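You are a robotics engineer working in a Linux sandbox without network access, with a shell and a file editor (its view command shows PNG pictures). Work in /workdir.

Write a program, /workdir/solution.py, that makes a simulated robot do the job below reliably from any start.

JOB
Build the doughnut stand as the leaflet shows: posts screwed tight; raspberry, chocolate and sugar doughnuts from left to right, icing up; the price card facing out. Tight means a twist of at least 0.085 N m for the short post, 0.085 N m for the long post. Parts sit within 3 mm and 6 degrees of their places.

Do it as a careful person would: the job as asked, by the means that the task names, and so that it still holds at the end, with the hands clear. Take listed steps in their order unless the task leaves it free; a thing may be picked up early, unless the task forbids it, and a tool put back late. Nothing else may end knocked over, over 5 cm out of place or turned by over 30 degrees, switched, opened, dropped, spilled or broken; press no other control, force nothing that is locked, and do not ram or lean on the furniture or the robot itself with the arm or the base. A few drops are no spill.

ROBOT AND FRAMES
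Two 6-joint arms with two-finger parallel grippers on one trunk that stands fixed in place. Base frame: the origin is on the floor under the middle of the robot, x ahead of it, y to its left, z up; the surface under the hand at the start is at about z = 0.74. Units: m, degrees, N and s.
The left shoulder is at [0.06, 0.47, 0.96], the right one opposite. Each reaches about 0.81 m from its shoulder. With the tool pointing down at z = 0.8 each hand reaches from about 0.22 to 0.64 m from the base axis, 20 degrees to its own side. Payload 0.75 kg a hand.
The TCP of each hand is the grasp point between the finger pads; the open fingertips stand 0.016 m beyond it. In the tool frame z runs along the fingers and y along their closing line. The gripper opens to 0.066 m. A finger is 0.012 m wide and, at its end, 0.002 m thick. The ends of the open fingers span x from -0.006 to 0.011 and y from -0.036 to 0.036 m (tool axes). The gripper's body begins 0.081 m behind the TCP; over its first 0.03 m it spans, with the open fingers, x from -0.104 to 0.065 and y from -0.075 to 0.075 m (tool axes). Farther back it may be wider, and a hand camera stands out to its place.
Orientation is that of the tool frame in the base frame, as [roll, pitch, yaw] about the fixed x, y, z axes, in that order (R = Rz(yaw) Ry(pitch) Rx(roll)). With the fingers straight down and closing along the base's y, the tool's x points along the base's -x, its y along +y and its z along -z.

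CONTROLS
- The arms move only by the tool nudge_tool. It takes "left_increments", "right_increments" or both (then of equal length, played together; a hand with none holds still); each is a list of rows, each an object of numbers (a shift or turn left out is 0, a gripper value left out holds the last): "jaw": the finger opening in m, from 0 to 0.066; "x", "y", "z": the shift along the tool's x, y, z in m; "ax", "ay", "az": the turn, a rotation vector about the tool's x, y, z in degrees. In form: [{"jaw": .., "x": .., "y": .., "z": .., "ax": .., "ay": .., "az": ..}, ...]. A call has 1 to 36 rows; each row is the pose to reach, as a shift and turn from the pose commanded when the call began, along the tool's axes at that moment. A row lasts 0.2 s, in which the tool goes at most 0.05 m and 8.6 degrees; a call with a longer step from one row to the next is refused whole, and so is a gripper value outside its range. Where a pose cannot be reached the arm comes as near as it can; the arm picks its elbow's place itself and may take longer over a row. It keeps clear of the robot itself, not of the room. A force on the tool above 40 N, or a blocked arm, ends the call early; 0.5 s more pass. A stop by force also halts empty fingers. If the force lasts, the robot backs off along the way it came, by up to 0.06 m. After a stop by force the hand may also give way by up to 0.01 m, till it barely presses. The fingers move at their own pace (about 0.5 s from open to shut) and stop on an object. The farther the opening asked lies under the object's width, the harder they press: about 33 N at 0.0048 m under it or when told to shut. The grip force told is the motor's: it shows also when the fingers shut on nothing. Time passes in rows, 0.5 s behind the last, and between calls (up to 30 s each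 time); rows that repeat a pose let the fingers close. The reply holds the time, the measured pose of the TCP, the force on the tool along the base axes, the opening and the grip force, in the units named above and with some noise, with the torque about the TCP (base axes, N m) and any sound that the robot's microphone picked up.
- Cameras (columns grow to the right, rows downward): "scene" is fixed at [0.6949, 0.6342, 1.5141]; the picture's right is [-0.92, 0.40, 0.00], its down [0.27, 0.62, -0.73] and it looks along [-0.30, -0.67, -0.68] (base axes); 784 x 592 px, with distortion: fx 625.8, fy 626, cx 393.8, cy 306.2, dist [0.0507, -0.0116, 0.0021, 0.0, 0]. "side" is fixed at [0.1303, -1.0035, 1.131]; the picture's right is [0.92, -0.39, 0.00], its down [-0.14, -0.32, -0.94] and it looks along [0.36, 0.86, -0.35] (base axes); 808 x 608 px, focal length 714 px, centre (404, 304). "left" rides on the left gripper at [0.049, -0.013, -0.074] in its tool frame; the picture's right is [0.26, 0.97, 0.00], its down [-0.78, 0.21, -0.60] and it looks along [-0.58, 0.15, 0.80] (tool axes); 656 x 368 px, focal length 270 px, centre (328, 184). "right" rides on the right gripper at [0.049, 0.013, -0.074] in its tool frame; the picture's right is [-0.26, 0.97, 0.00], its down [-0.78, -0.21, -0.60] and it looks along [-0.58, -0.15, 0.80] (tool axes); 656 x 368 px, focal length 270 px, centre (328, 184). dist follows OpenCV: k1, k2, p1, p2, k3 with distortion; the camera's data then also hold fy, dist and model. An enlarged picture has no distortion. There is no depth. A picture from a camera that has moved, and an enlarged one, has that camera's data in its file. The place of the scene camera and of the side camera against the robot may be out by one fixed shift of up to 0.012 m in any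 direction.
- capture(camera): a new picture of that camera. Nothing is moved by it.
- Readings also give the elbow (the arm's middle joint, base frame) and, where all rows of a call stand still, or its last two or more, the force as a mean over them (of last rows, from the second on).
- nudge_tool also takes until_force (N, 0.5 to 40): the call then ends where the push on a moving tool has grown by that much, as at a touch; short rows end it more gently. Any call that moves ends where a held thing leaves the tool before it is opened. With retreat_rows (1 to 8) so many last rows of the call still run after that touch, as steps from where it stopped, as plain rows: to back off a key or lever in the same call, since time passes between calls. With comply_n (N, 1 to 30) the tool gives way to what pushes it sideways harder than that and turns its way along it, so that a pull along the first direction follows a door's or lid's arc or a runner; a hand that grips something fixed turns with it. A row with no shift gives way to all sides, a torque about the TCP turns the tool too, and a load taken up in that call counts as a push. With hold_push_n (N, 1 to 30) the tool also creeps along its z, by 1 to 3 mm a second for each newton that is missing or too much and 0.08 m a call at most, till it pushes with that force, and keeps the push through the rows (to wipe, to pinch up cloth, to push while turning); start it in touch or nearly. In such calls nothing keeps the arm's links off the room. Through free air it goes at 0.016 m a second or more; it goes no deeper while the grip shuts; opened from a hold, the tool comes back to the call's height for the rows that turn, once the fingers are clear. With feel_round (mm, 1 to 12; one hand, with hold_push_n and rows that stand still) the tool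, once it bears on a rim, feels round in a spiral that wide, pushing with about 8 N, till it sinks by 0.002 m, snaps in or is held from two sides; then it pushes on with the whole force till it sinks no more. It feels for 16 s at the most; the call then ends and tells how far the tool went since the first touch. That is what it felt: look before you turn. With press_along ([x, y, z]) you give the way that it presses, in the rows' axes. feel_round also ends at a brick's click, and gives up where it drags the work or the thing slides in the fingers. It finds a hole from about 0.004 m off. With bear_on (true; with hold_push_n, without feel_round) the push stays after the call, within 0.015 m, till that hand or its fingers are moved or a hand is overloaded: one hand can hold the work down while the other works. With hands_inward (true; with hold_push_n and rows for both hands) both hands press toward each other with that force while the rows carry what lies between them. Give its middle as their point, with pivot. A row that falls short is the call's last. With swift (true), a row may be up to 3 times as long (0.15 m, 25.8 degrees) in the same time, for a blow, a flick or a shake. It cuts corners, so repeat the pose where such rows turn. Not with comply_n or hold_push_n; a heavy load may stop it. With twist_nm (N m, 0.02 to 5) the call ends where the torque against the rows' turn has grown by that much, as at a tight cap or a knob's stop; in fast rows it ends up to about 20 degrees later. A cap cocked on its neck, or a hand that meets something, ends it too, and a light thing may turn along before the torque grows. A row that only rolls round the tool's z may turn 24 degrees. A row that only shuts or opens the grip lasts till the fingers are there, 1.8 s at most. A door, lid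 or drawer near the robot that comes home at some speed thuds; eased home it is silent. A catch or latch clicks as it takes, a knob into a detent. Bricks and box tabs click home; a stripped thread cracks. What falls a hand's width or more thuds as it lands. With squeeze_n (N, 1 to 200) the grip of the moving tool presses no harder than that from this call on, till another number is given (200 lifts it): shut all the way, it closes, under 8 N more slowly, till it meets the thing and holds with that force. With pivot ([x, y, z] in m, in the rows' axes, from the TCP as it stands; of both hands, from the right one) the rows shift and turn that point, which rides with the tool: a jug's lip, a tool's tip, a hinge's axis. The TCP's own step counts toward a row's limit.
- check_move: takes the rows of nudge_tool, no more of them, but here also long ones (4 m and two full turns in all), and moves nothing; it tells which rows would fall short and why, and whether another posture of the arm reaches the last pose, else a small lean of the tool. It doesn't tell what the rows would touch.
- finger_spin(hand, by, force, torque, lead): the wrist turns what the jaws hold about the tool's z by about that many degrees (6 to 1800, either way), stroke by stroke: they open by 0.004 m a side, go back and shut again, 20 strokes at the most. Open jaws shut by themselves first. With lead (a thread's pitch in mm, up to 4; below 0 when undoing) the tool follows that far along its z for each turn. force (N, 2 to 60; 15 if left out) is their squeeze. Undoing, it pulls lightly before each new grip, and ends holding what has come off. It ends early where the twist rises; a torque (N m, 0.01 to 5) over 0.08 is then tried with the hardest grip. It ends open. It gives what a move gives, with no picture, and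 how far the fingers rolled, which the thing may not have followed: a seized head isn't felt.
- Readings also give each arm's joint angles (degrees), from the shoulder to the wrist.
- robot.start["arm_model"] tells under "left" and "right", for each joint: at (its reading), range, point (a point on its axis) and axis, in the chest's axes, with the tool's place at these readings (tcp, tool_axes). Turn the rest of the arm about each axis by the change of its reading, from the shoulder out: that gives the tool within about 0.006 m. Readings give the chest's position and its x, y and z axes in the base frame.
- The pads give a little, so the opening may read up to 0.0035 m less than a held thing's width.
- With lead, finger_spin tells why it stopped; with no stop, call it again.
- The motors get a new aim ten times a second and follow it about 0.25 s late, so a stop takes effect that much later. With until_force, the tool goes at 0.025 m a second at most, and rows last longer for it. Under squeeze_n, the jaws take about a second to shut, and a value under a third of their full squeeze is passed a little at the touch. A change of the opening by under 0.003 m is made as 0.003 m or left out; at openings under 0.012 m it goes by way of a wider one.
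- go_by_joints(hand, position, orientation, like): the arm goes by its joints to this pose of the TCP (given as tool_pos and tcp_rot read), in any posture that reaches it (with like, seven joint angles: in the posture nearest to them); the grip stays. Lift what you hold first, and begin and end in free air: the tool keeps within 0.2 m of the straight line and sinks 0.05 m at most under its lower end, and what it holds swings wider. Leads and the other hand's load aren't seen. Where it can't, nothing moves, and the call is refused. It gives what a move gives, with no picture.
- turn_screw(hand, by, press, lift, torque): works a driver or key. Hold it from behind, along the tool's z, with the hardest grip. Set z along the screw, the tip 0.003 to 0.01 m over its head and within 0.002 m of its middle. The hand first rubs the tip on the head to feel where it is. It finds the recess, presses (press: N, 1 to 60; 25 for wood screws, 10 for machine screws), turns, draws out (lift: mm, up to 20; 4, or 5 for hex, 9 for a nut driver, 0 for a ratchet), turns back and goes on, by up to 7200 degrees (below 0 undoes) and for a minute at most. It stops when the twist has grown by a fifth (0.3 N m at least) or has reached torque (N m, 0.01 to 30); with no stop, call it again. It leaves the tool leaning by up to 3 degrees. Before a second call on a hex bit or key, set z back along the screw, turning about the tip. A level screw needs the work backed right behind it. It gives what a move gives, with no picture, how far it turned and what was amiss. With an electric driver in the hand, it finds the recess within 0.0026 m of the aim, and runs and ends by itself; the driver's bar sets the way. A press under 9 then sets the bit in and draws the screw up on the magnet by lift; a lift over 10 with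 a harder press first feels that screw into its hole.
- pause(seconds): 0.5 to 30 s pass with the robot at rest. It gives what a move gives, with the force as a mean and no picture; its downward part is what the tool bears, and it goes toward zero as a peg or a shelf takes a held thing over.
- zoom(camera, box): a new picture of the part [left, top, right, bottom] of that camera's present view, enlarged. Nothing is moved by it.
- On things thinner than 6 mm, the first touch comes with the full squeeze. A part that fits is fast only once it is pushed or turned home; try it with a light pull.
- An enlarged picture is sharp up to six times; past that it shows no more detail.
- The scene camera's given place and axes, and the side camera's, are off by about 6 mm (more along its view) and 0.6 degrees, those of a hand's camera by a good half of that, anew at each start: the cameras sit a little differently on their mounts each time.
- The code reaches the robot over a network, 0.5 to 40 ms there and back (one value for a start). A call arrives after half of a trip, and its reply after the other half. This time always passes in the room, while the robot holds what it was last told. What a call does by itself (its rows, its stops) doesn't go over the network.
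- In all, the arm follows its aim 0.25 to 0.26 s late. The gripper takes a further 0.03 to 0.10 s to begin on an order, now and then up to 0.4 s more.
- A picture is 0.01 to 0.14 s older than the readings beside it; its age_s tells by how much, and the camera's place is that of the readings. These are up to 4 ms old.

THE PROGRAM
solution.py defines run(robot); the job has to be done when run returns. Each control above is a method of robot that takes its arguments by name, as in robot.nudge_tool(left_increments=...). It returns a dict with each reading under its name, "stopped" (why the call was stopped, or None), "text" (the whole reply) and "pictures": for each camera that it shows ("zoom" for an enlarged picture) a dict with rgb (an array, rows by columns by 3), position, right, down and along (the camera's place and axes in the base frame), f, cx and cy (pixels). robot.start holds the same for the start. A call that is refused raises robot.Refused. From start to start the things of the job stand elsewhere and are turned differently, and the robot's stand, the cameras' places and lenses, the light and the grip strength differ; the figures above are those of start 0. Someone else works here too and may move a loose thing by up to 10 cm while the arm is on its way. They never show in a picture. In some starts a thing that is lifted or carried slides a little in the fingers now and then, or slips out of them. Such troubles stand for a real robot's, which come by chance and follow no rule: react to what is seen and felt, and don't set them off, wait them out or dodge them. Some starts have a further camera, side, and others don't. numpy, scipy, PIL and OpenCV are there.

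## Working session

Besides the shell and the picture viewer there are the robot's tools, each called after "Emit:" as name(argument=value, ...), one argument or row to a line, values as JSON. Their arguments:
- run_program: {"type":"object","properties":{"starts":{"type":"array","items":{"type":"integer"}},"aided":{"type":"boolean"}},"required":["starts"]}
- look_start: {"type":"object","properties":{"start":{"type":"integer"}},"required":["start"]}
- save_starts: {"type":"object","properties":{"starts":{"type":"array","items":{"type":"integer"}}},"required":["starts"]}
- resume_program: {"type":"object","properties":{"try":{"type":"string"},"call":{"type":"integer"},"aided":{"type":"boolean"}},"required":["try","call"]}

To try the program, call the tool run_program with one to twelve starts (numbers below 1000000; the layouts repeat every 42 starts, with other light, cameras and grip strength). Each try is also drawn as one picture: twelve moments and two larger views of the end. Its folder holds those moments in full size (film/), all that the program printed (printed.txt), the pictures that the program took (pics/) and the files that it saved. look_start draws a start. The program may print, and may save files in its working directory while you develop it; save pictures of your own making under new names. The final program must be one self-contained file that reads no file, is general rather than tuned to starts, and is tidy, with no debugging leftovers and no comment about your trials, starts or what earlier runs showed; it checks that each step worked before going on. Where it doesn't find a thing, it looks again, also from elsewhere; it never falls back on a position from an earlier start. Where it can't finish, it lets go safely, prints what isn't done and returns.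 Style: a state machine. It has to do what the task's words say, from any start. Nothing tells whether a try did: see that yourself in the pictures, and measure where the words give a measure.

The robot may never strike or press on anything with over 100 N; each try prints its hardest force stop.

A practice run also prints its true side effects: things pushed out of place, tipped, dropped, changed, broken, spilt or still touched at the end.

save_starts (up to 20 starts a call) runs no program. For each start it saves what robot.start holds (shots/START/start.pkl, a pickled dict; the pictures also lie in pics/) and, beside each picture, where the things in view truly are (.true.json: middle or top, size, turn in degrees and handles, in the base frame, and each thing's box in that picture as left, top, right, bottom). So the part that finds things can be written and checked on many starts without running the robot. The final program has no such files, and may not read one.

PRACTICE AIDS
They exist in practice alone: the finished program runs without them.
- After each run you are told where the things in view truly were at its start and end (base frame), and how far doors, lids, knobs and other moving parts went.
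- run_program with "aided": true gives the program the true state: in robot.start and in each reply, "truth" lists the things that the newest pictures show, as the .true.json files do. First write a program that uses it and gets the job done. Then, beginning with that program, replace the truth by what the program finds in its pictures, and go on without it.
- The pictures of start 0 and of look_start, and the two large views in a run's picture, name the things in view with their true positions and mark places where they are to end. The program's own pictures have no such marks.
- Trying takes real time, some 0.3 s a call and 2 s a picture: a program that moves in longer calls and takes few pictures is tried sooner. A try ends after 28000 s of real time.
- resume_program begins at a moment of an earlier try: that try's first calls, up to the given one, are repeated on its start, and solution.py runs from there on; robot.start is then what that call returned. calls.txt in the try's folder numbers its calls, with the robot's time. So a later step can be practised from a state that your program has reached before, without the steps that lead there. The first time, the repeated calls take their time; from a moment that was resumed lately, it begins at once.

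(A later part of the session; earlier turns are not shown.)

Emit:
run_program(
  starts=[55,58,85,87,88,91,93,94],
  aided=true,
)

```text
start 55: the program ran to its end; ended at 1586 s after 1012 calls; force stops 0; side effects: none; picture: runs/055_start55/film.png
truly, at the start (base frame, m): marble stand base middle [0.356, 0.068, 0.762], turned -75.0 degrees; price card middle [0.296, 0.378, 0.775], turned -70.0 degrees; slate disc middle [0.42, 0.302, 0.744], turned 117.0 degrees; mini raspberry doughnut middle [0.433, -0.242, 0.756], turned 91.0 degrees; mini raspberry doughnut middle [0.657, -0.228, 0.754], turned 167.0 degrees; mini raspberry doughnut middle [0.338, -0.366, 0.756], turned 134.0 degrees; slate disc middle [0.408, 0.421, 0.744], turned -113.0 degrees; mini chocolate doughnut middle [0.348, -0.243, 0.756], turned -68.0 degrees; mini chocolate doughnut middle [0.516, -0.156, 0.756], turned -1.0 degrees; mini chocolate doughnut middle [0.519, -0.326, 0.756], turned 66.0 degrees; mini chocolate doughnut middle [0.431, -0.157, 0.756], turned 133.0 degrees; slate disc middle [0.622, 0.057, 0.744], turned -148.0 degrees; mini sugar doughnut middle [0.434, -0.327, 0.756], turned -160.0 degrees; mini sugar doughnut middle [0.735, -0.21, 0.75], turned -92.0 degrees; mini sugar doughnut middle [0.518, -0.241, 0.756], turned -26.0 degrees; short post middle [0.603, 0.253, 0.79], turned -127.0 degrees
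truly, at the end (base frame, m): marble stand base middle [0.363, 0.057, 0.762], turned -78.0 degrees; price card middle [0.316, 0.048, 0.791], turned -78.0 degrees; slate disc middle [0.384, 0.061, 0.772], turned 129.0 degrees; mini raspberry doughnut middle [0.366, 0.145, 0.787], turned 33.0 degrees; mini raspberry doughnut middle [0.368, 0.144, 0.829], turned -141.0 degrees; mini raspberry doughnut middle [0.367, 0.145, 0.808], turned 62.0 degrees; slate disc middle [0.366, 0.145, 0.772], turned -151.0 degrees; mini chocolate doughnut middle [0.384, 0.061, 0.85], turned 172.0 degrees; mini chocolate doughnut middle [0.385, 0.061, 0.829], turned 18.0 degrees; mini chocolate doughnut middle [0.385, 0.061, 0.808], turned 105.0 degrees; mini chocolate doughnut middle [0.385, 0.062, 0.787], turned 155.0 degrees; slate disc middle [0.402, -0.022, 0.772], turned -165.0 degrees; mini sugar doughnut middle [0.403, -0.022, 0.808], turned -107.0 degrees; mini sugar doughnut middle [0.402, -0.021, 0.829], turned 24.0 degrees; mini sugar doughnut middle [0.403, -0.021, 0.787], turned 16.0 degrees; short post middle [0.402, -0.022, 0.819], turned -170.0 degrees
1136s Setback in DOUGHNUTS: the chocolate is not where it was
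1586s The doughnut stand is built.
calls 1012 t 1586.0 views 197 cpu 75 MB 497

start 58: the program ran to its end; ended at 2134 s after 1345 calls; force stops 0; side effects: none; picture: runs/055_start58/film.png
truly, at the start (base frame, m): marble stand base middle [0.494, -0.027, 0.762], turned -160.0 degrees; price card middle [0.345, 0.389, 0.775], turned -60.0 degrees; slate disc middle [0.457, 0.174, 0.744], turned -19.0 degrees; mini raspberry doughnut middle [0.428, -0.315, 0.756], turned 100.0 degrees; mini raspberry doughnut middle [0.608, -0.271, 0.756], turned 14.0 degrees; mini raspberry doughnut middle [0.301, -0.482, 0.75], turned -1.0 degrees; slate disc middle [0.466, 0.336, 0.744], turned -113.0 degrees; mini chocolate doughnut middle [0.344, -0.33, 0.756], turned -59.0 degrees; mini chocolate doughnut middle [0.496, -0.216, 0.756], turned 8.0 degrees; mini chocolate doughnut middle [0.527, -0.383, 0.756], turned 75.0 degrees; mini chocolate doughnut middle [0.413, -0.231, 0.756], turned 142.0 degrees; slate disc middle [0.339, 0.201, 0.744], turned -54.0 degrees; mini sugar doughnut middle [0.443, -0.398, 0.756], turned -151.0 degrees; mini sugar doughnut middle [0.627, -0.346, 0.756], turned 177.0 degrees; mini sugar doughnut middle [0.511, -0.3, 0.756], turned -17.0 degrees; short post middle [0.601, 0.236, 0.79], turned -81.0 degrees
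truly, at the end (base frame, m): marble stand base middle [0.415, 0.096, 0.762], turned -152.0 degrees; price card middle [0.345, 0.389, 0.775], turned -60.0 degrees; slate disc middle [0.425, 0.076, 0.772], turned -50.0 degrees; mini raspberry doughnut middle [0.428, -0.315, 0.756], turned 100.0 degrees; mini raspberry doughnut middle [0.608, -0.271, 0.756], turned 14.0 degrees; mini raspberry doughnut middle [0.301, -0.482, 0.75], turned -1.0 degrees; slate disc middle [0.349, 0.036, 0.772], turned -117.0 degrees; mini chocolate doughnut middle [0.344, -0.33, 0.756], turned -59.0 degrees; mini chocolate doughnut middle [0.496, -0.216, 0.756], turned 8.0 degrees; mini chocolate doughnut middle [0.527, -0.383, 0.756], turned 75.0 degrees; mini chocolate doughnut middle [0.413, -0.231, 0.756], turned 142.0 degrees; slate disc middle [0.5, 0.116, 0.772], turned -137.0 degrees; mini sugar doughnut middle [0.443, -0.398, 0.756], turned -151.0 degrees; mini sugar doughnut middle [0.627, -0.346, 0.756], turned 177.0 degrees; mini sugar doughnut middle [0.511, -0.3, 0.756], turned -17.0 degrees; short post middle [0.5, 0.116, 0.819], turned -169.0 degrees
782s Setback in POSTS: the short post is not where it was
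918s Setback in POSTS: no short post can be brought to the stand
1056s Setback in POSTS: no short post can be brought to the stand
1191s Setback in POSTS: no short post can be brought to the stand
2134s Not done: 3 raspberry doughnuts are not on their post. Not done: 4 chocolate doughnuts are not on their post. 
calls 1345 t 2134.1 views 433 cpu 100 MB 678

start 85: the program ran to its end; ended at 1863 s after 1231 calls; force stops 0; side effects: none; picture: runs/055_start85/film.png
truly, at the start (base frame, m): marble stand base middle [0.503, 0.043, 0.762], turned 23.0 degrees; price card middle [0.327, 0.292, 0.775], turned -88.0 degrees; slate disc middle [0.625, 0.501, 0.744], turned 104.0 degrees; mini raspberry doughnut middle [0.462, -0.232, 0.756], turned 83.0 degrees; mini raspberry doughnut middle [0.631, -0.254, 0.756], turned 150.0 degrees; mini raspberry doughnut middle [0.316, -0.388, 0.75], turned -130.0 degrees; slate disc middle [0.452, 0.312, 0.744], turned -10.0 degrees; mini chocolate doughnut middle [0.359, -0.23, 0.756], turned 58.0 degrees; mini chocolate doughnut middle [0.593, -0.148, 0.756], turned 17.0 degrees; mini chocolate doughnut middle [0.536, -0.328, 0.756], turned 58.0 degrees; mini chocolate doughnut middle [0.474, -0.148, 0.756], turned 125.0 degrees; slate disc middle [0.491, 0.493, 0.744], turned 158.0 degrees; mini sugar doughnut middle [0.426, -0.364, 0.755], turned -155.0 degrees; mini sugar doughnut middle [0.747, -0.386, 0.75], turned -167.0 degrees; mini sugar doughnut middle [0.547, -0.243, 0.756], turned -34.0 degrees; short post middle [0.633, 0.338, 0.79], turned -99.0 degrees
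truly, at the end (base frame, m): marble stand base middle [0.449, 0.144, 0.762], turned 24.0 degrees; price card middle [0.469, 0.1, 0.791], turned 24.0 degrees; slate disc middle [0.519, 0.199, 0.772], turned -13.0 degrees; mini raspberry doughnut middle [0.363, 0.129, 0.808], turned 116.0 degrees; mini raspberry doughnut middle [0.363, 0.129, 0.787], turned -165.0 degrees; mini raspberry doughnut middle [0.363, 0.13, 0.829], turned -74.0 degrees; slate disc middle [0.441, 0.164, 0.772], turned -43.0 degrees; mini chocolate doughnut middle [0.441, 0.165, 0.808], turned 131.0 degrees; mini chocolate doughnut middle [0.441, 0.165, 0.85], turned 32.0 degrees; mini chocolate doughnut middle [0.44, 0.165, 0.829], turned 129.0 degrees; mini chocolate doughnut middle [0.441, 0.165, 0.787], turned 107.0 degrees; slate disc middle [0.363, 0.129, 0.772], turned 91.0 degrees; mini sugar doughnut middle [0.517, 0.198, 0.808], turned -163.0 degrees; mini sugar doughnut middle [0.519, 0.197, 0.829], turned -74.0 degrees; mini sugar doughnut middle [0.519, 0.199, 0.787], turned -44.0 degrees; short post middle [0.362, 0.129, 0.819], turned -152.0 degrees
267s Setback in DISCS: the disc is not where it was
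1863s The doughnut stand is built.
calls 1231 t 1863.0 views 217 cpu 81 MB 496

start 87: the program ran to its end; ended at 1875 s after 1188 calls; force stops 0; side effects: none; picture: runs/055_start87/film.png
truly, at the start (base frame, m): marble stand base middle [0.462, -0.06, 0.762], turned -5.0 degrees; price card middle [0.321, 0.309, 0.775], turned -97.0 degrees; slate disc middle [0.391, 0.082, 0.744], turned 168.0 degrees; mini raspberry doughnut middle [0.367, -0.352, 0.756], turned 106.0 degrees; mini raspberry doughnut middle [0.572, -0.29, 0.756], turned -23.0 degrees; mini raspberry doughnut middle [0.278, -0.484, 0.756], turned -121.0 degrees; slate disc middle [0.289, 0.122, 0.744], turned 51.0 degrees; mini chocolate doughnut middle [0.286, -0.375, 0.756], turned -53.0 degrees; mini chocolate doughnut middle [0.444, -0.229, 0.756], turned 179.0 degrees; mini chocolate doughnut middle [0.472, -0.411, 0.756], turned 81.0 degrees; mini chocolate doughnut middle [0.344, -0.27, 0.756], turned 148.0 degrees; slate disc middle [0.555, 0.082, 0.744], turned -172.0 degrees; mini sugar doughnut middle [0.391, -0.434, 0.756], turned -145.0 degrees; mini sugar doughnut middle [0.554, -0.387, 0.756], turned -78.0 degrees; mini sugar doughnut middle [0.449, -0.329, 0.756], turned -11.0 degrees; short post middle [0.49, 0.319, 0.79], turned -93.0 degrees
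truly, at the end (base frame, m): marble stand base middle [0.34, 0.049, 0.762], turned -13.0 degrees; price card middle [0.329, 0.002, 0.791], turned -13.0 degrees; slate disc middle [0.262, 0.089, 0.772], turned 155.0 degrees; mini raspberry doughnut middle [0.261, 0.087, 0.787], turned 114.0 degrees; mini raspberry doughnut middle [0.26, 0.087, 0.829], turned 28.0 degrees; mini raspberry doughnut middle [0.262, 0.088, 0.808], turned 68.0 degrees; slate disc middle [0.344, 0.07, 0.772], turned 128.0 degrees; mini chocolate doughnut middle [0.345, 0.071, 0.85], turned -106.0 degrees; mini chocolate doughnut middle [0.345, 0.07, 0.787], turned 167.0 degrees; mini chocolate doughnut middle [0.345, 0.072, 0.808], turned 57.0 degrees; mini chocolate doughnut middle [0.345, 0.071, 0.829], turned 95.0 degrees; slate disc middle [0.428, 0.052, 0.772], turned 84.0 degrees; mini sugar doughnut middle [0.427, 0.052, 0.808], turned 114.0 degrees; mini sugar doughnut middle [0.428, 0.052, 0.829], turned -159.0 degrees; mini sugar doughnut middle [0.428, 0.052, 0.787], turned -115.0 degrees; short post middle [0.261, 0.089, 0.819], turned -156.0 degrees
1875s Not done: the post of the sugar place was felt to hold only 0.07 N m.
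calls 1188 t 1874.7 views 180 cpu 84 MB 505

start 88: the program ran to its end; ended at 1563 s after 1012 calls; force stops 0; side effects: none; picture: runs/055_start88/film.png
truly, at the start (base frame, m): marble stand base middle [0.398, 0.118, 0.762], turned -8.0 degrees; price card middle [0.398, 0.327, 0.775], turned -99.0 degrees; slate disc middle [0.337, 0.52, 0.744], turned 61.0 degrees; mini raspberry doughnut middle [0.407, -0.163, 0.756], turned 100.0 degrees; mini raspberry doughnut middle [0.574, -0.134, 0.756], turned 167.0 degrees; mini raspberry doughnut middle [0.346, -0.304, 0.756], turned -8.0 degrees; slate disc middle [0.496, 0.269, 0.744], turned 90.0 degrees; mini chocolate doughnut middle [0.323, -0.178, 0.756], turned -59.0 degrees; mini chocolate doughnut middle [0.476, -0.065, 0.756], turned 8.0 degrees; mini chocolate doughnut middle [0.505, -0.233, 0.756], turned 75.0 degrees; mini chocolate doughnut middle [0.392, -0.08, 0.756], turned 142.0 degrees; slate disc middle [0.445, 0.595, 0.744], turned 3.0 degrees; mini sugar doughnut middle [0.421, -0.247, 0.756], turned -151.0 degrees; mini sugar doughnut middle [0.52, -0.43, 0.75], turned -168.0 degrees; mini sugar doughnut middle [0.491, -0.149, 0.756], turned -17.0 degrees; short post middle [0.665, 0.334, 0.79], turned -124.0 degrees
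truly, at the end (base frame, m): marble stand base middle [0.397, 0.118, 0.762], turned -8.0 degrees; price card middle [0.391, 0.07, 0.791], turned -8.0 degrees; slate disc middle [0.316, 0.152, 0.772], turned 3.0 degrees; mini raspberry doughnut middle [0.316, 0.152, 0.829], turned 141.0 degrees; mini raspberry doughnut middle [0.318, 0.151, 0.808], turned -158.0 degrees; mini raspberry doughnut middle [0.315, 0.152, 0.787], turned 9.0 degrees; slate disc middle [0.485, 0.129, 0.772], turned -18.0 degrees; mini chocolate doughnut middle [0.401, 0.141, 0.808], turned -20.0 degrees; mini chocolate doughnut middle [0.401, 0.141, 0.85], turned -2.0 degrees; mini chocolate doughnut middle [0.401, 0.141, 0.829], turned 39.0 degrees; mini chocolate doughnut middle [0.4, 0.14, 0.787], turned 85.0 degrees; slate disc middle [0.401, 0.14, 0.772], turned -125.0 degrees; mini sugar doughnut middle [0.484, 0.128, 0.808], turned 155.0 degrees; mini sugar doughnut middle [0.484, 0.129, 0.829], turned -179.0 degrees; mini sugar doughnut middle [0.485, 0.129, 0.787], turned -76.0 degrees; short post middle [0.485, 0.128, 0.819], turned 102.0 degrees
1563s The doughnut stand is built.
calls 1012 t 1562.8 views 176 cpu 79 MB 497

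start 91: the program ran to its end; ended at 1743 s after 1079 calls; force stops 0; side effects: none; picture: runs/055_start91/film.png
truly, at the start (base frame, m): marble stand base middle [0.413, -0.001, 0.762], turned -18.0 degrees; price card middle [0.278, 0.232, 0.775], turned -96.0 degrees; slate disc middle [0.439, 0.501, 0.744], turned 42.0 degrees; mini raspberry doughnut middle [0.395, -0.313, 0.756], turned 98.0 degrees; mini raspberry doughnut middle [0.563, -0.288, 0.756], turned 165.0 degrees; mini raspberry doughnut middle [0.303, -0.44, 0.756], turned -37.0 degrees; slate disc middle [0.655, 0.409, 0.744], turned 114.0 degrees; mini chocolate doughnut middle [0.311, -0.325, 0.756], turned -61.0 degrees; mini chocolate doughnut middle [0.466, -0.216, 0.756], turned 6.0 degrees; mini chocolate doughnut middle [0.491, -0.384, 0.756], turned 73.0 degrees; mini chocolate doughnut middle [0.382, -0.228, 0.756], turned 140.0 degrees; slate disc middle [0.409, 0.163, 0.744], turned 16.0 degrees; mini sugar doughnut middle [0.407, -0.397, 0.756], turned -153.0 degrees; mini sugar doughnut middle [0.612, -0.422, 0.754], turned -62.0 degrees; mini sugar doughnut middle [0.479, -0.3, 0.756], turned -19.0 degrees; short post middle [0.48, 0.334, 0.79], turned -60.0 degrees
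truly, at the end (base frame, m): marble stand base middle [0.378, 0.07, 0.762], turned 2.0 degrees; price card middle [0.38, 0.022, 0.791], turned 2.0 degrees; slate disc middle [0.377, 0.092, 0.772], turned -56.0 degrees; mini raspberry doughnut middle [0.292, 0.089, 0.808], turned 121.0 degrees; mini raspberry doughnut middle [0.293, 0.089, 0.787], turned -153.0 degrees; mini raspberry doughnut middle [0.292, 0.087, 0.829], turned 97.0 degrees; slate disc middle [0.462, 0.096, 0.772], turned -11.0 degrees; mini chocolate doughnut middle [0.377, 0.092, 0.808], turned -2.0 degrees; mini chocolate doughnut middle [0.378, 0.093, 0.829], turned 48.0 degrees; mini chocolate doughnut middle [0.377, 0.092, 0.85], turned 65.0 degrees; mini chocolate doughnut middle [0.376, 0.092, 0.787], turned -169.0 degrees; slate disc middle [0.293, 0.088, 0.772], turned -2.0 degrees; mini sugar doughnut middle [0.461, 0.096, 0.808], turned -173.0 degrees; mini sugar doughnut middle [0.462, 0.096, 0.829], turned 1.0 degrees; mini sugar doughnut middle [0.462, 0.096, 0.787], turned -46.0 degrees; short post middle [0.292, 0.089, 0.819], turned -113.0 degrees
351s Setback in DISCS: the disc is not where it was
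1743s The doughnut stand is built.
calls 1079 t 1743.1 views 207 cpu 107 MB 497

start 93: the program ran to its end; ended at 2311 s after 1510 calls; force stops 0; side effects: none; picture: runs/055_start93/film.png
truly, at the start (base frame, m): marble stand base middle [0.459, 0.008, 0.762], turned 33.0 degrees; price card middle [0.436, 0.243, 0.775], turned -90.0 degrees; slate disc middle [0.525, 0.476, 0.744], turned 17.0 degrees; mini raspberry doughnut middle [0.398, -0.294, 0.756], turned 94.0 degrees; mini raspberry doughnut middle [0.594, -0.286, 0.756], turned -161.0 degrees; mini raspberry doughnut middle [0.296, -0.44, 0.754], turned 3.0 degrees; slate disc middle [0.34, 0.243, 0.744], turned -82.0 degrees; mini chocolate doughnut middle [0.313, -0.3, 0.756], turned -65.0 degrees; mini chocolate doughnut middle [0.477, -0.204, 0.756], turned 2.0 degrees; mini chocolate doughnut middle [0.488, -0.373, 0.756], turned 69.0 degrees; mini chocolate doughnut middle [0.392, -0.209, 0.756], turned 136.0 degrees; slate disc middle [0.455, 0.359, 0.744], turned -167.0 degrees; mini sugar doughnut middle [0.403, -0.379, 0.756], turned -157.0 degrees; mini sugar doughnut middle [0.66, -0.434, 0.75], turned -47.0 degrees; mini sugar doughnut middle [0.482, -0.289, 0.756], turned -23.0 degrees; short post middle [0.545, 0.324, 0.79], turned -90.0 degrees
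truly, at the end (base frame, m): marble stand base middle [0.42, 0.101, 0.762], turned 14.0 degrees; price card middle [0.432, 0.055, 0.791], turned 14.0 degrees; slate disc middle [0.498, 0.143, 0.772], turned -59.0 degrees; mini raspberry doughnut middle [0.333, 0.102, 0.829], turned -161.0 degrees; mini raspberry doughnut middle [0.334, 0.102, 0.787], turned -115.0 degrees; mini raspberry doughnut middle [0.334, 0.101, 0.808], turned 172.0 degrees; slate disc middle [0.415, 0.123, 0.772], turned -128.0 degrees; mini chocolate doughnut middle [0.416, 0.123, 0.808], turned 10.0 degrees; mini chocolate doughnut middle [0.417, 0.122, 0.829], turned 27.0 degrees; mini chocolate doughnut middle [0.416, 0.124, 0.85], turned 62.0 degrees; mini chocolate doughnut middle [0.416, 0.123, 0.787], turned -164.0 degrees; slate disc middle [0.333, 0.102, 0.772], turned 158.0 degrees; mini sugar doughnut middle [0.497, 0.143, 0.808], turned 179.0 degrees; mini sugar doughnut middle [0.498, 0.144, 0.829], turned -33.0 degrees; mini sugar doughnut middle [0.498, 0.143, 0.787], turned -37.0 degrees; short post middle [0.333, 0.102, 0.819], turned -152.0 degrees
1516s Setback in CARD: no card can be brought to the stand
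1592s Setback in CARD: the card is not where it was
1671s Setback in CARD: the card is not where it was
1751s Setback in CARD: the card is not where it was
2311s Not done: the price card is not in its slot. Not done: the last inspection.
calls 1510 t 2310.8 views 390 cpu 105 MB 517

start 94: the program ran to its end; ended at 1510 s after 1002 calls; force stops 0; side effects: none; picture: runs/055_start94/film.png
truly, at the start (base frame, m): marble stand base middle [0.48, 0.024, 0.762], turned 33.0 degrees; price card middle [0.376, 0.388, 0.775], turned -86.0 degrees; slate disc middle [0.368, 0.503, 0.744], turned 142.0 degrees; mini raspberry doughnut middle [0.39, -0.265, 0.756], turned 93.0 degrees; mini raspberry doughnut middle [0.559, -0.257, 0.756], turned 160.0 degrees; mini raspberry doughnut middle [0.309, -0.354, 0.756], turned -133.0 degrees; slate disc middle [0.557, 0.489, 0.744], turned 33.0 degrees; mini chocolate doughnut middle [0.305, -0.269, 0.756], turned -66.0 degrees; mini chocolate doughnut middle [0.47, -0.176, 0.756], turned 1.0 degrees; mini chocolate doughnut middle [0.479, -0.346, 0.756], turned 68.0 degrees; mini chocolate doughnut middle [0.385, -0.18, 0.756], turned 135.0 degrees; slate disc middle [0.402, 0.228, 0.744], turned 69.0 degrees; mini sugar doughnut middle [0.394, -0.35, 0.756], turned -158.0 degrees; mini sugar doughnut middle [0.696, -0.375, 0.75], turned -122.0 degrees; mini sugar doughnut middle [0.474, -0.261, 0.756], turned -24.0 degrees; short post middle [0.57, 0.336, 0.79], turned -59.0 degrees
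truly, at the end (base frame, m): marble stand base middle [0.41, 0.094, 0.762], turned 34.0 degrees; price card middle [0.437, 0.055, 0.791], turned 34.0 degrees; slate disc middle [0.398, 0.113, 0.772], turned 76.0 degrees; mini raspberry doughnut middle [0.326, 0.063, 0.808], turned 118.0 degrees; mini raspberry doughnut middle [0.328, 0.064, 0.787], turned -155.0 degrees; mini raspberry doughnut middle [0.328, 0.065, 0.829], turned -29.0 degrees; slate disc middle [0.467, 0.161, 0.772], turned -62.0 degrees; mini chocolate doughnut middle [0.398, 0.114, 0.808], turned -71.0 degrees; mini chocolate doughnut middle [0.397, 0.113, 0.829], turned 36.0 degrees; mini chocolate doughnut middle [0.398, 0.111, 0.85], turned 104.0 degrees; mini chocolate doughnut middle [0.397, 0.112, 0.787], turned 130.0 degrees; slate disc middle [0.328, 0.065, 0.772], turned 62.0 degrees; mini sugar doughnut middle [0.468, 0.16, 0.808], turned -155.0 degrees; mini sugar doughnut middle [0.468, 0.161, 0.829], turned -89.0 degrees; mini sugar doughnut middle [0.468, 0.16, 0.787], turned -33.0 degrees; short post middle [0.328, 0.064, 0.819], turned -108.0 degrees
1510s The doughnut stand is built.
calls 1002 t 1510.5 views 170 cpu 85 MB 497
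```

```bash
cd /workdir; ls; ls src; wc -l src/*; cd dev; python3 judge.py 055
```

```text
dev
out
pics
runs
shots
solution.py
src
src_037
src_041
src_049
src_054
start0
10_head.py
20_geom.py
30_arm.py
35_room.py
40_view.py
45_atlas.py
50_stand.py
55_calib.py
58_things.py
60_bench.py
65_plan.py
70_skills.py
80_machine.py
    41 src/10_head.py
    79 src/20_geom.py
   271 src/30_arm.py
   101 src/35_room.py
   201 src/40_view.py
   188 src/45_atlas.py
   136 src/50_stand.py
   100 src/55_calib.py
   196 src/58_things.py
   173 src/60_bench.py
   375 src/65_plan.py
   593 src/70_skills.py
   235 src/80_machine.py
  2689 total
055_start55 OK  sb 1 | rasp 0.4 0.6 1.8 | choc 1.0 0.8 0.8 0.4 | sugar 1.3 0.9 0.9 post 819 | card 1.0 z791 yaw 0 t0 | tw [0.085, 0.085, 0.085] t 1586.0
055_start58 BAD sb 11 | rasp -- -- -- post 819 | choc -- -- -- -- | sugar -- -- -- | card -- | tw [0.085, 0.085, 0.0] t 2134.1
055_start85 OK  sb 1 | rasp 0.6 0.6 1.0 post 819 | choc 1.1 1.1 1.1 1.1 | sugar 0.7 1.6 1.9 | card 0.5 z791 yaw 0 t0 | tw [0.085, 0.085, 0.085] t 1863.0
055_start87 BAD sb 0 | rasp 2.3 1.2 2.8 post 819 | choc 0.6 1.9 0.9 0.9 | sugar 0.4 0.9 0.4 | card 0.3 z791 yaw 0 t0 | tw [0.085, 0.085, 0.07] t 1874.7
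055_start88 OK  sb 0 | rasp 1.0 2.2 0.2 | choc 0.5 1.2 1.2 1.2 | sugar 0.7 0.8 1.0 post 819 | card 0.8 z791 yaw 0 t0 | tw [0.085, 0.085, 0.085] t 1562.8
055_start91 OK  sb 1 | rasp 0.7 0.5 1.7 post 819 | choc 1.1 0.1 1.3 0.1 | sugar 0.5 1.2 0.5 | card 0.3 z791 yaw 0 t0 | tw [0.085, 0.085, 0.085] t 1743.1
055_start93 BAD sb 11 | rasp 1.3 1.6 0.3 post 819 | choc 1.2 1.2 2.3 1.8 | sugar 0.4 0.6 1.1 | card 0.7 z791 yaw 0 t0 | tw [0.085, 0.085, 0.085] t 2310.8
055_start94 OK  sb 0 | rasp 0.6 2.3 0.5 post 819 | choc 1.1 1.4 0.9 1.6 | sugar 0.6 0.6 0.7 | card 0.8 z791 yaw 0 t0 | tw [0.085, 0.085, 0.085] t 1510.5
```

```bash
cd /workdir; F='veins\|   fit\|   held \|== call\|press\|picked\|find_base\|roll\|play\|hauled\|outlines'; grep -v "$F" runs/055_start58/trace.txt | awk '$1+0>=560 && $1+0<1000' | cut -c1-260 | head -150
```

```text
564s c400 v67 pick left short post [597.3 241.4 747.4] tilt 10 az -20
582s c411 v71 stand_post 0
605s c435 v73 tighten 0
716s c511 v74 pick left short post [607.3 182.2 747.4] tilt 20 az -30
735s c525 v78 stand_post 2
780s c570 v81 tighten 2
782s c572 v82 PRINT Setback in POSTS: the short post is not where it was
782s c572 v82    at measure < reach_for_post < tighten < posts < work
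787s c575 v82 survey
846s c617 v101 bench {'disc': 0, 'card': 1, 'raspberry': 3, 'chocolate': 4, 'sugar': 3, 'overturned doughnut': 0, 'short post': 0, 'long post': 0} base [412.6  99.2] -152
876s c630 v107 posts [] [['disc', 'short post'], ['disc', 'long post'], ['disc']]
899s c642 v113 seek short post [array([ 664., -100.,  749.]), array([ 652., -100.,  761.]), array([ 636., -100.,  775.])]
918s c649 v116 study True short post [ 663.3 -100.9  747. ] lean 89 to -104 {'name': 'mini raspberry doughnut', 'centre': [0.608, -0.271, 0.756], 'size': [0.056, 0.053, 0.021], 'yaw': 14.0, 'tilt': 0, 'foot_top_z': [0.746, 0.767]}
918s c649 v116 PRINT Setback in POSTS: no short post can be brought to the stand
918s c649 v116    at fetch < posts < work
923s c652 v116 survey
980s c692 v135 bench {'disc': 0, 'card': 1, 'raspberry': 3, 'chocolate': 4, 'sugar': 3, 'overturned doughnut': 0, 'short post': 0, 'long post': 0} base [413.   99.1] -152
```

```bash
cd /workdir; awk '$1+0>=700 && $1+0<790' runs/055_start58/trace.txt | grep -v 'veins' | cut -c1-300 | head -120; ls runs/055_start58 | head -20
```

```text
703s c502 v74    roll 35 True {} [499.  119.1 854.2] 32.7
713s c509 v74    roll 35 True {} [499.2 119.1 851.6] 32.7
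716s c511 v74 == call 511 POSTS
716s c511 v74 pick left short post [607.3 182.2 747.4] tilt 20 az -30
725s c515 v76    fit short post  [-0.9  0.3  1.3  0.2 -0.1 -0. ] s0.99
727s c517 v77    fit short post  [ 0.3  0.1 -0.5 -0.1  0.1 -0. ] s1.00
735s c525 v78    held short post [-0.3  0.1 -0.5] [-0.3  0.3  0. ] s0.99
735s c525 v78    picked True 0.0125 32.4
735s c525 v78 stand_post 2
740s c527 v79    held short post [-0.1 -0.   0.1] [-0.  -0.5 -0.1] s1.00
750s c538 v79    press 2.3 of 8.0 [-0.7  0.7]
753s c541 v79    play 0.1
754s c543 v79    press 2.5 of 8.0 [-0.4  0.4]
757s c546 v79    play 2.3
760s c549 v80    held short post [-0.1  0.   0. ] [ 0.  -0.1 -0. ] s0.99
768s c558 v80    press 2.8 of 8.0 [-1.1  0.6]
771s c561 v80    play 0.1
773s c563 v80    press 2.7 of 8.0 [-1.2  0.7]
776s c566 v80    play 1.4
776s c567 v81    held short post [ 1.2  0.1 -0.6] [-0.1  0.7 -0. ] s1.00
780s c570 v81 == call 570 POSTS
780s c570 v81 tighten 2
782s c572 v82    fit short post  [0. 0. 0. 0. 0. 0.] s0.00
782s c572 v82 PRINT Setback in POSTS: the short post is not where it was
782s c572 v82    at measure < reach_for_post < tighten < posts < work
787s c575 v82 survey
calls.txt
film
film.png
log.pkl
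pics
printed.txt
solution.py
trace.txt
```

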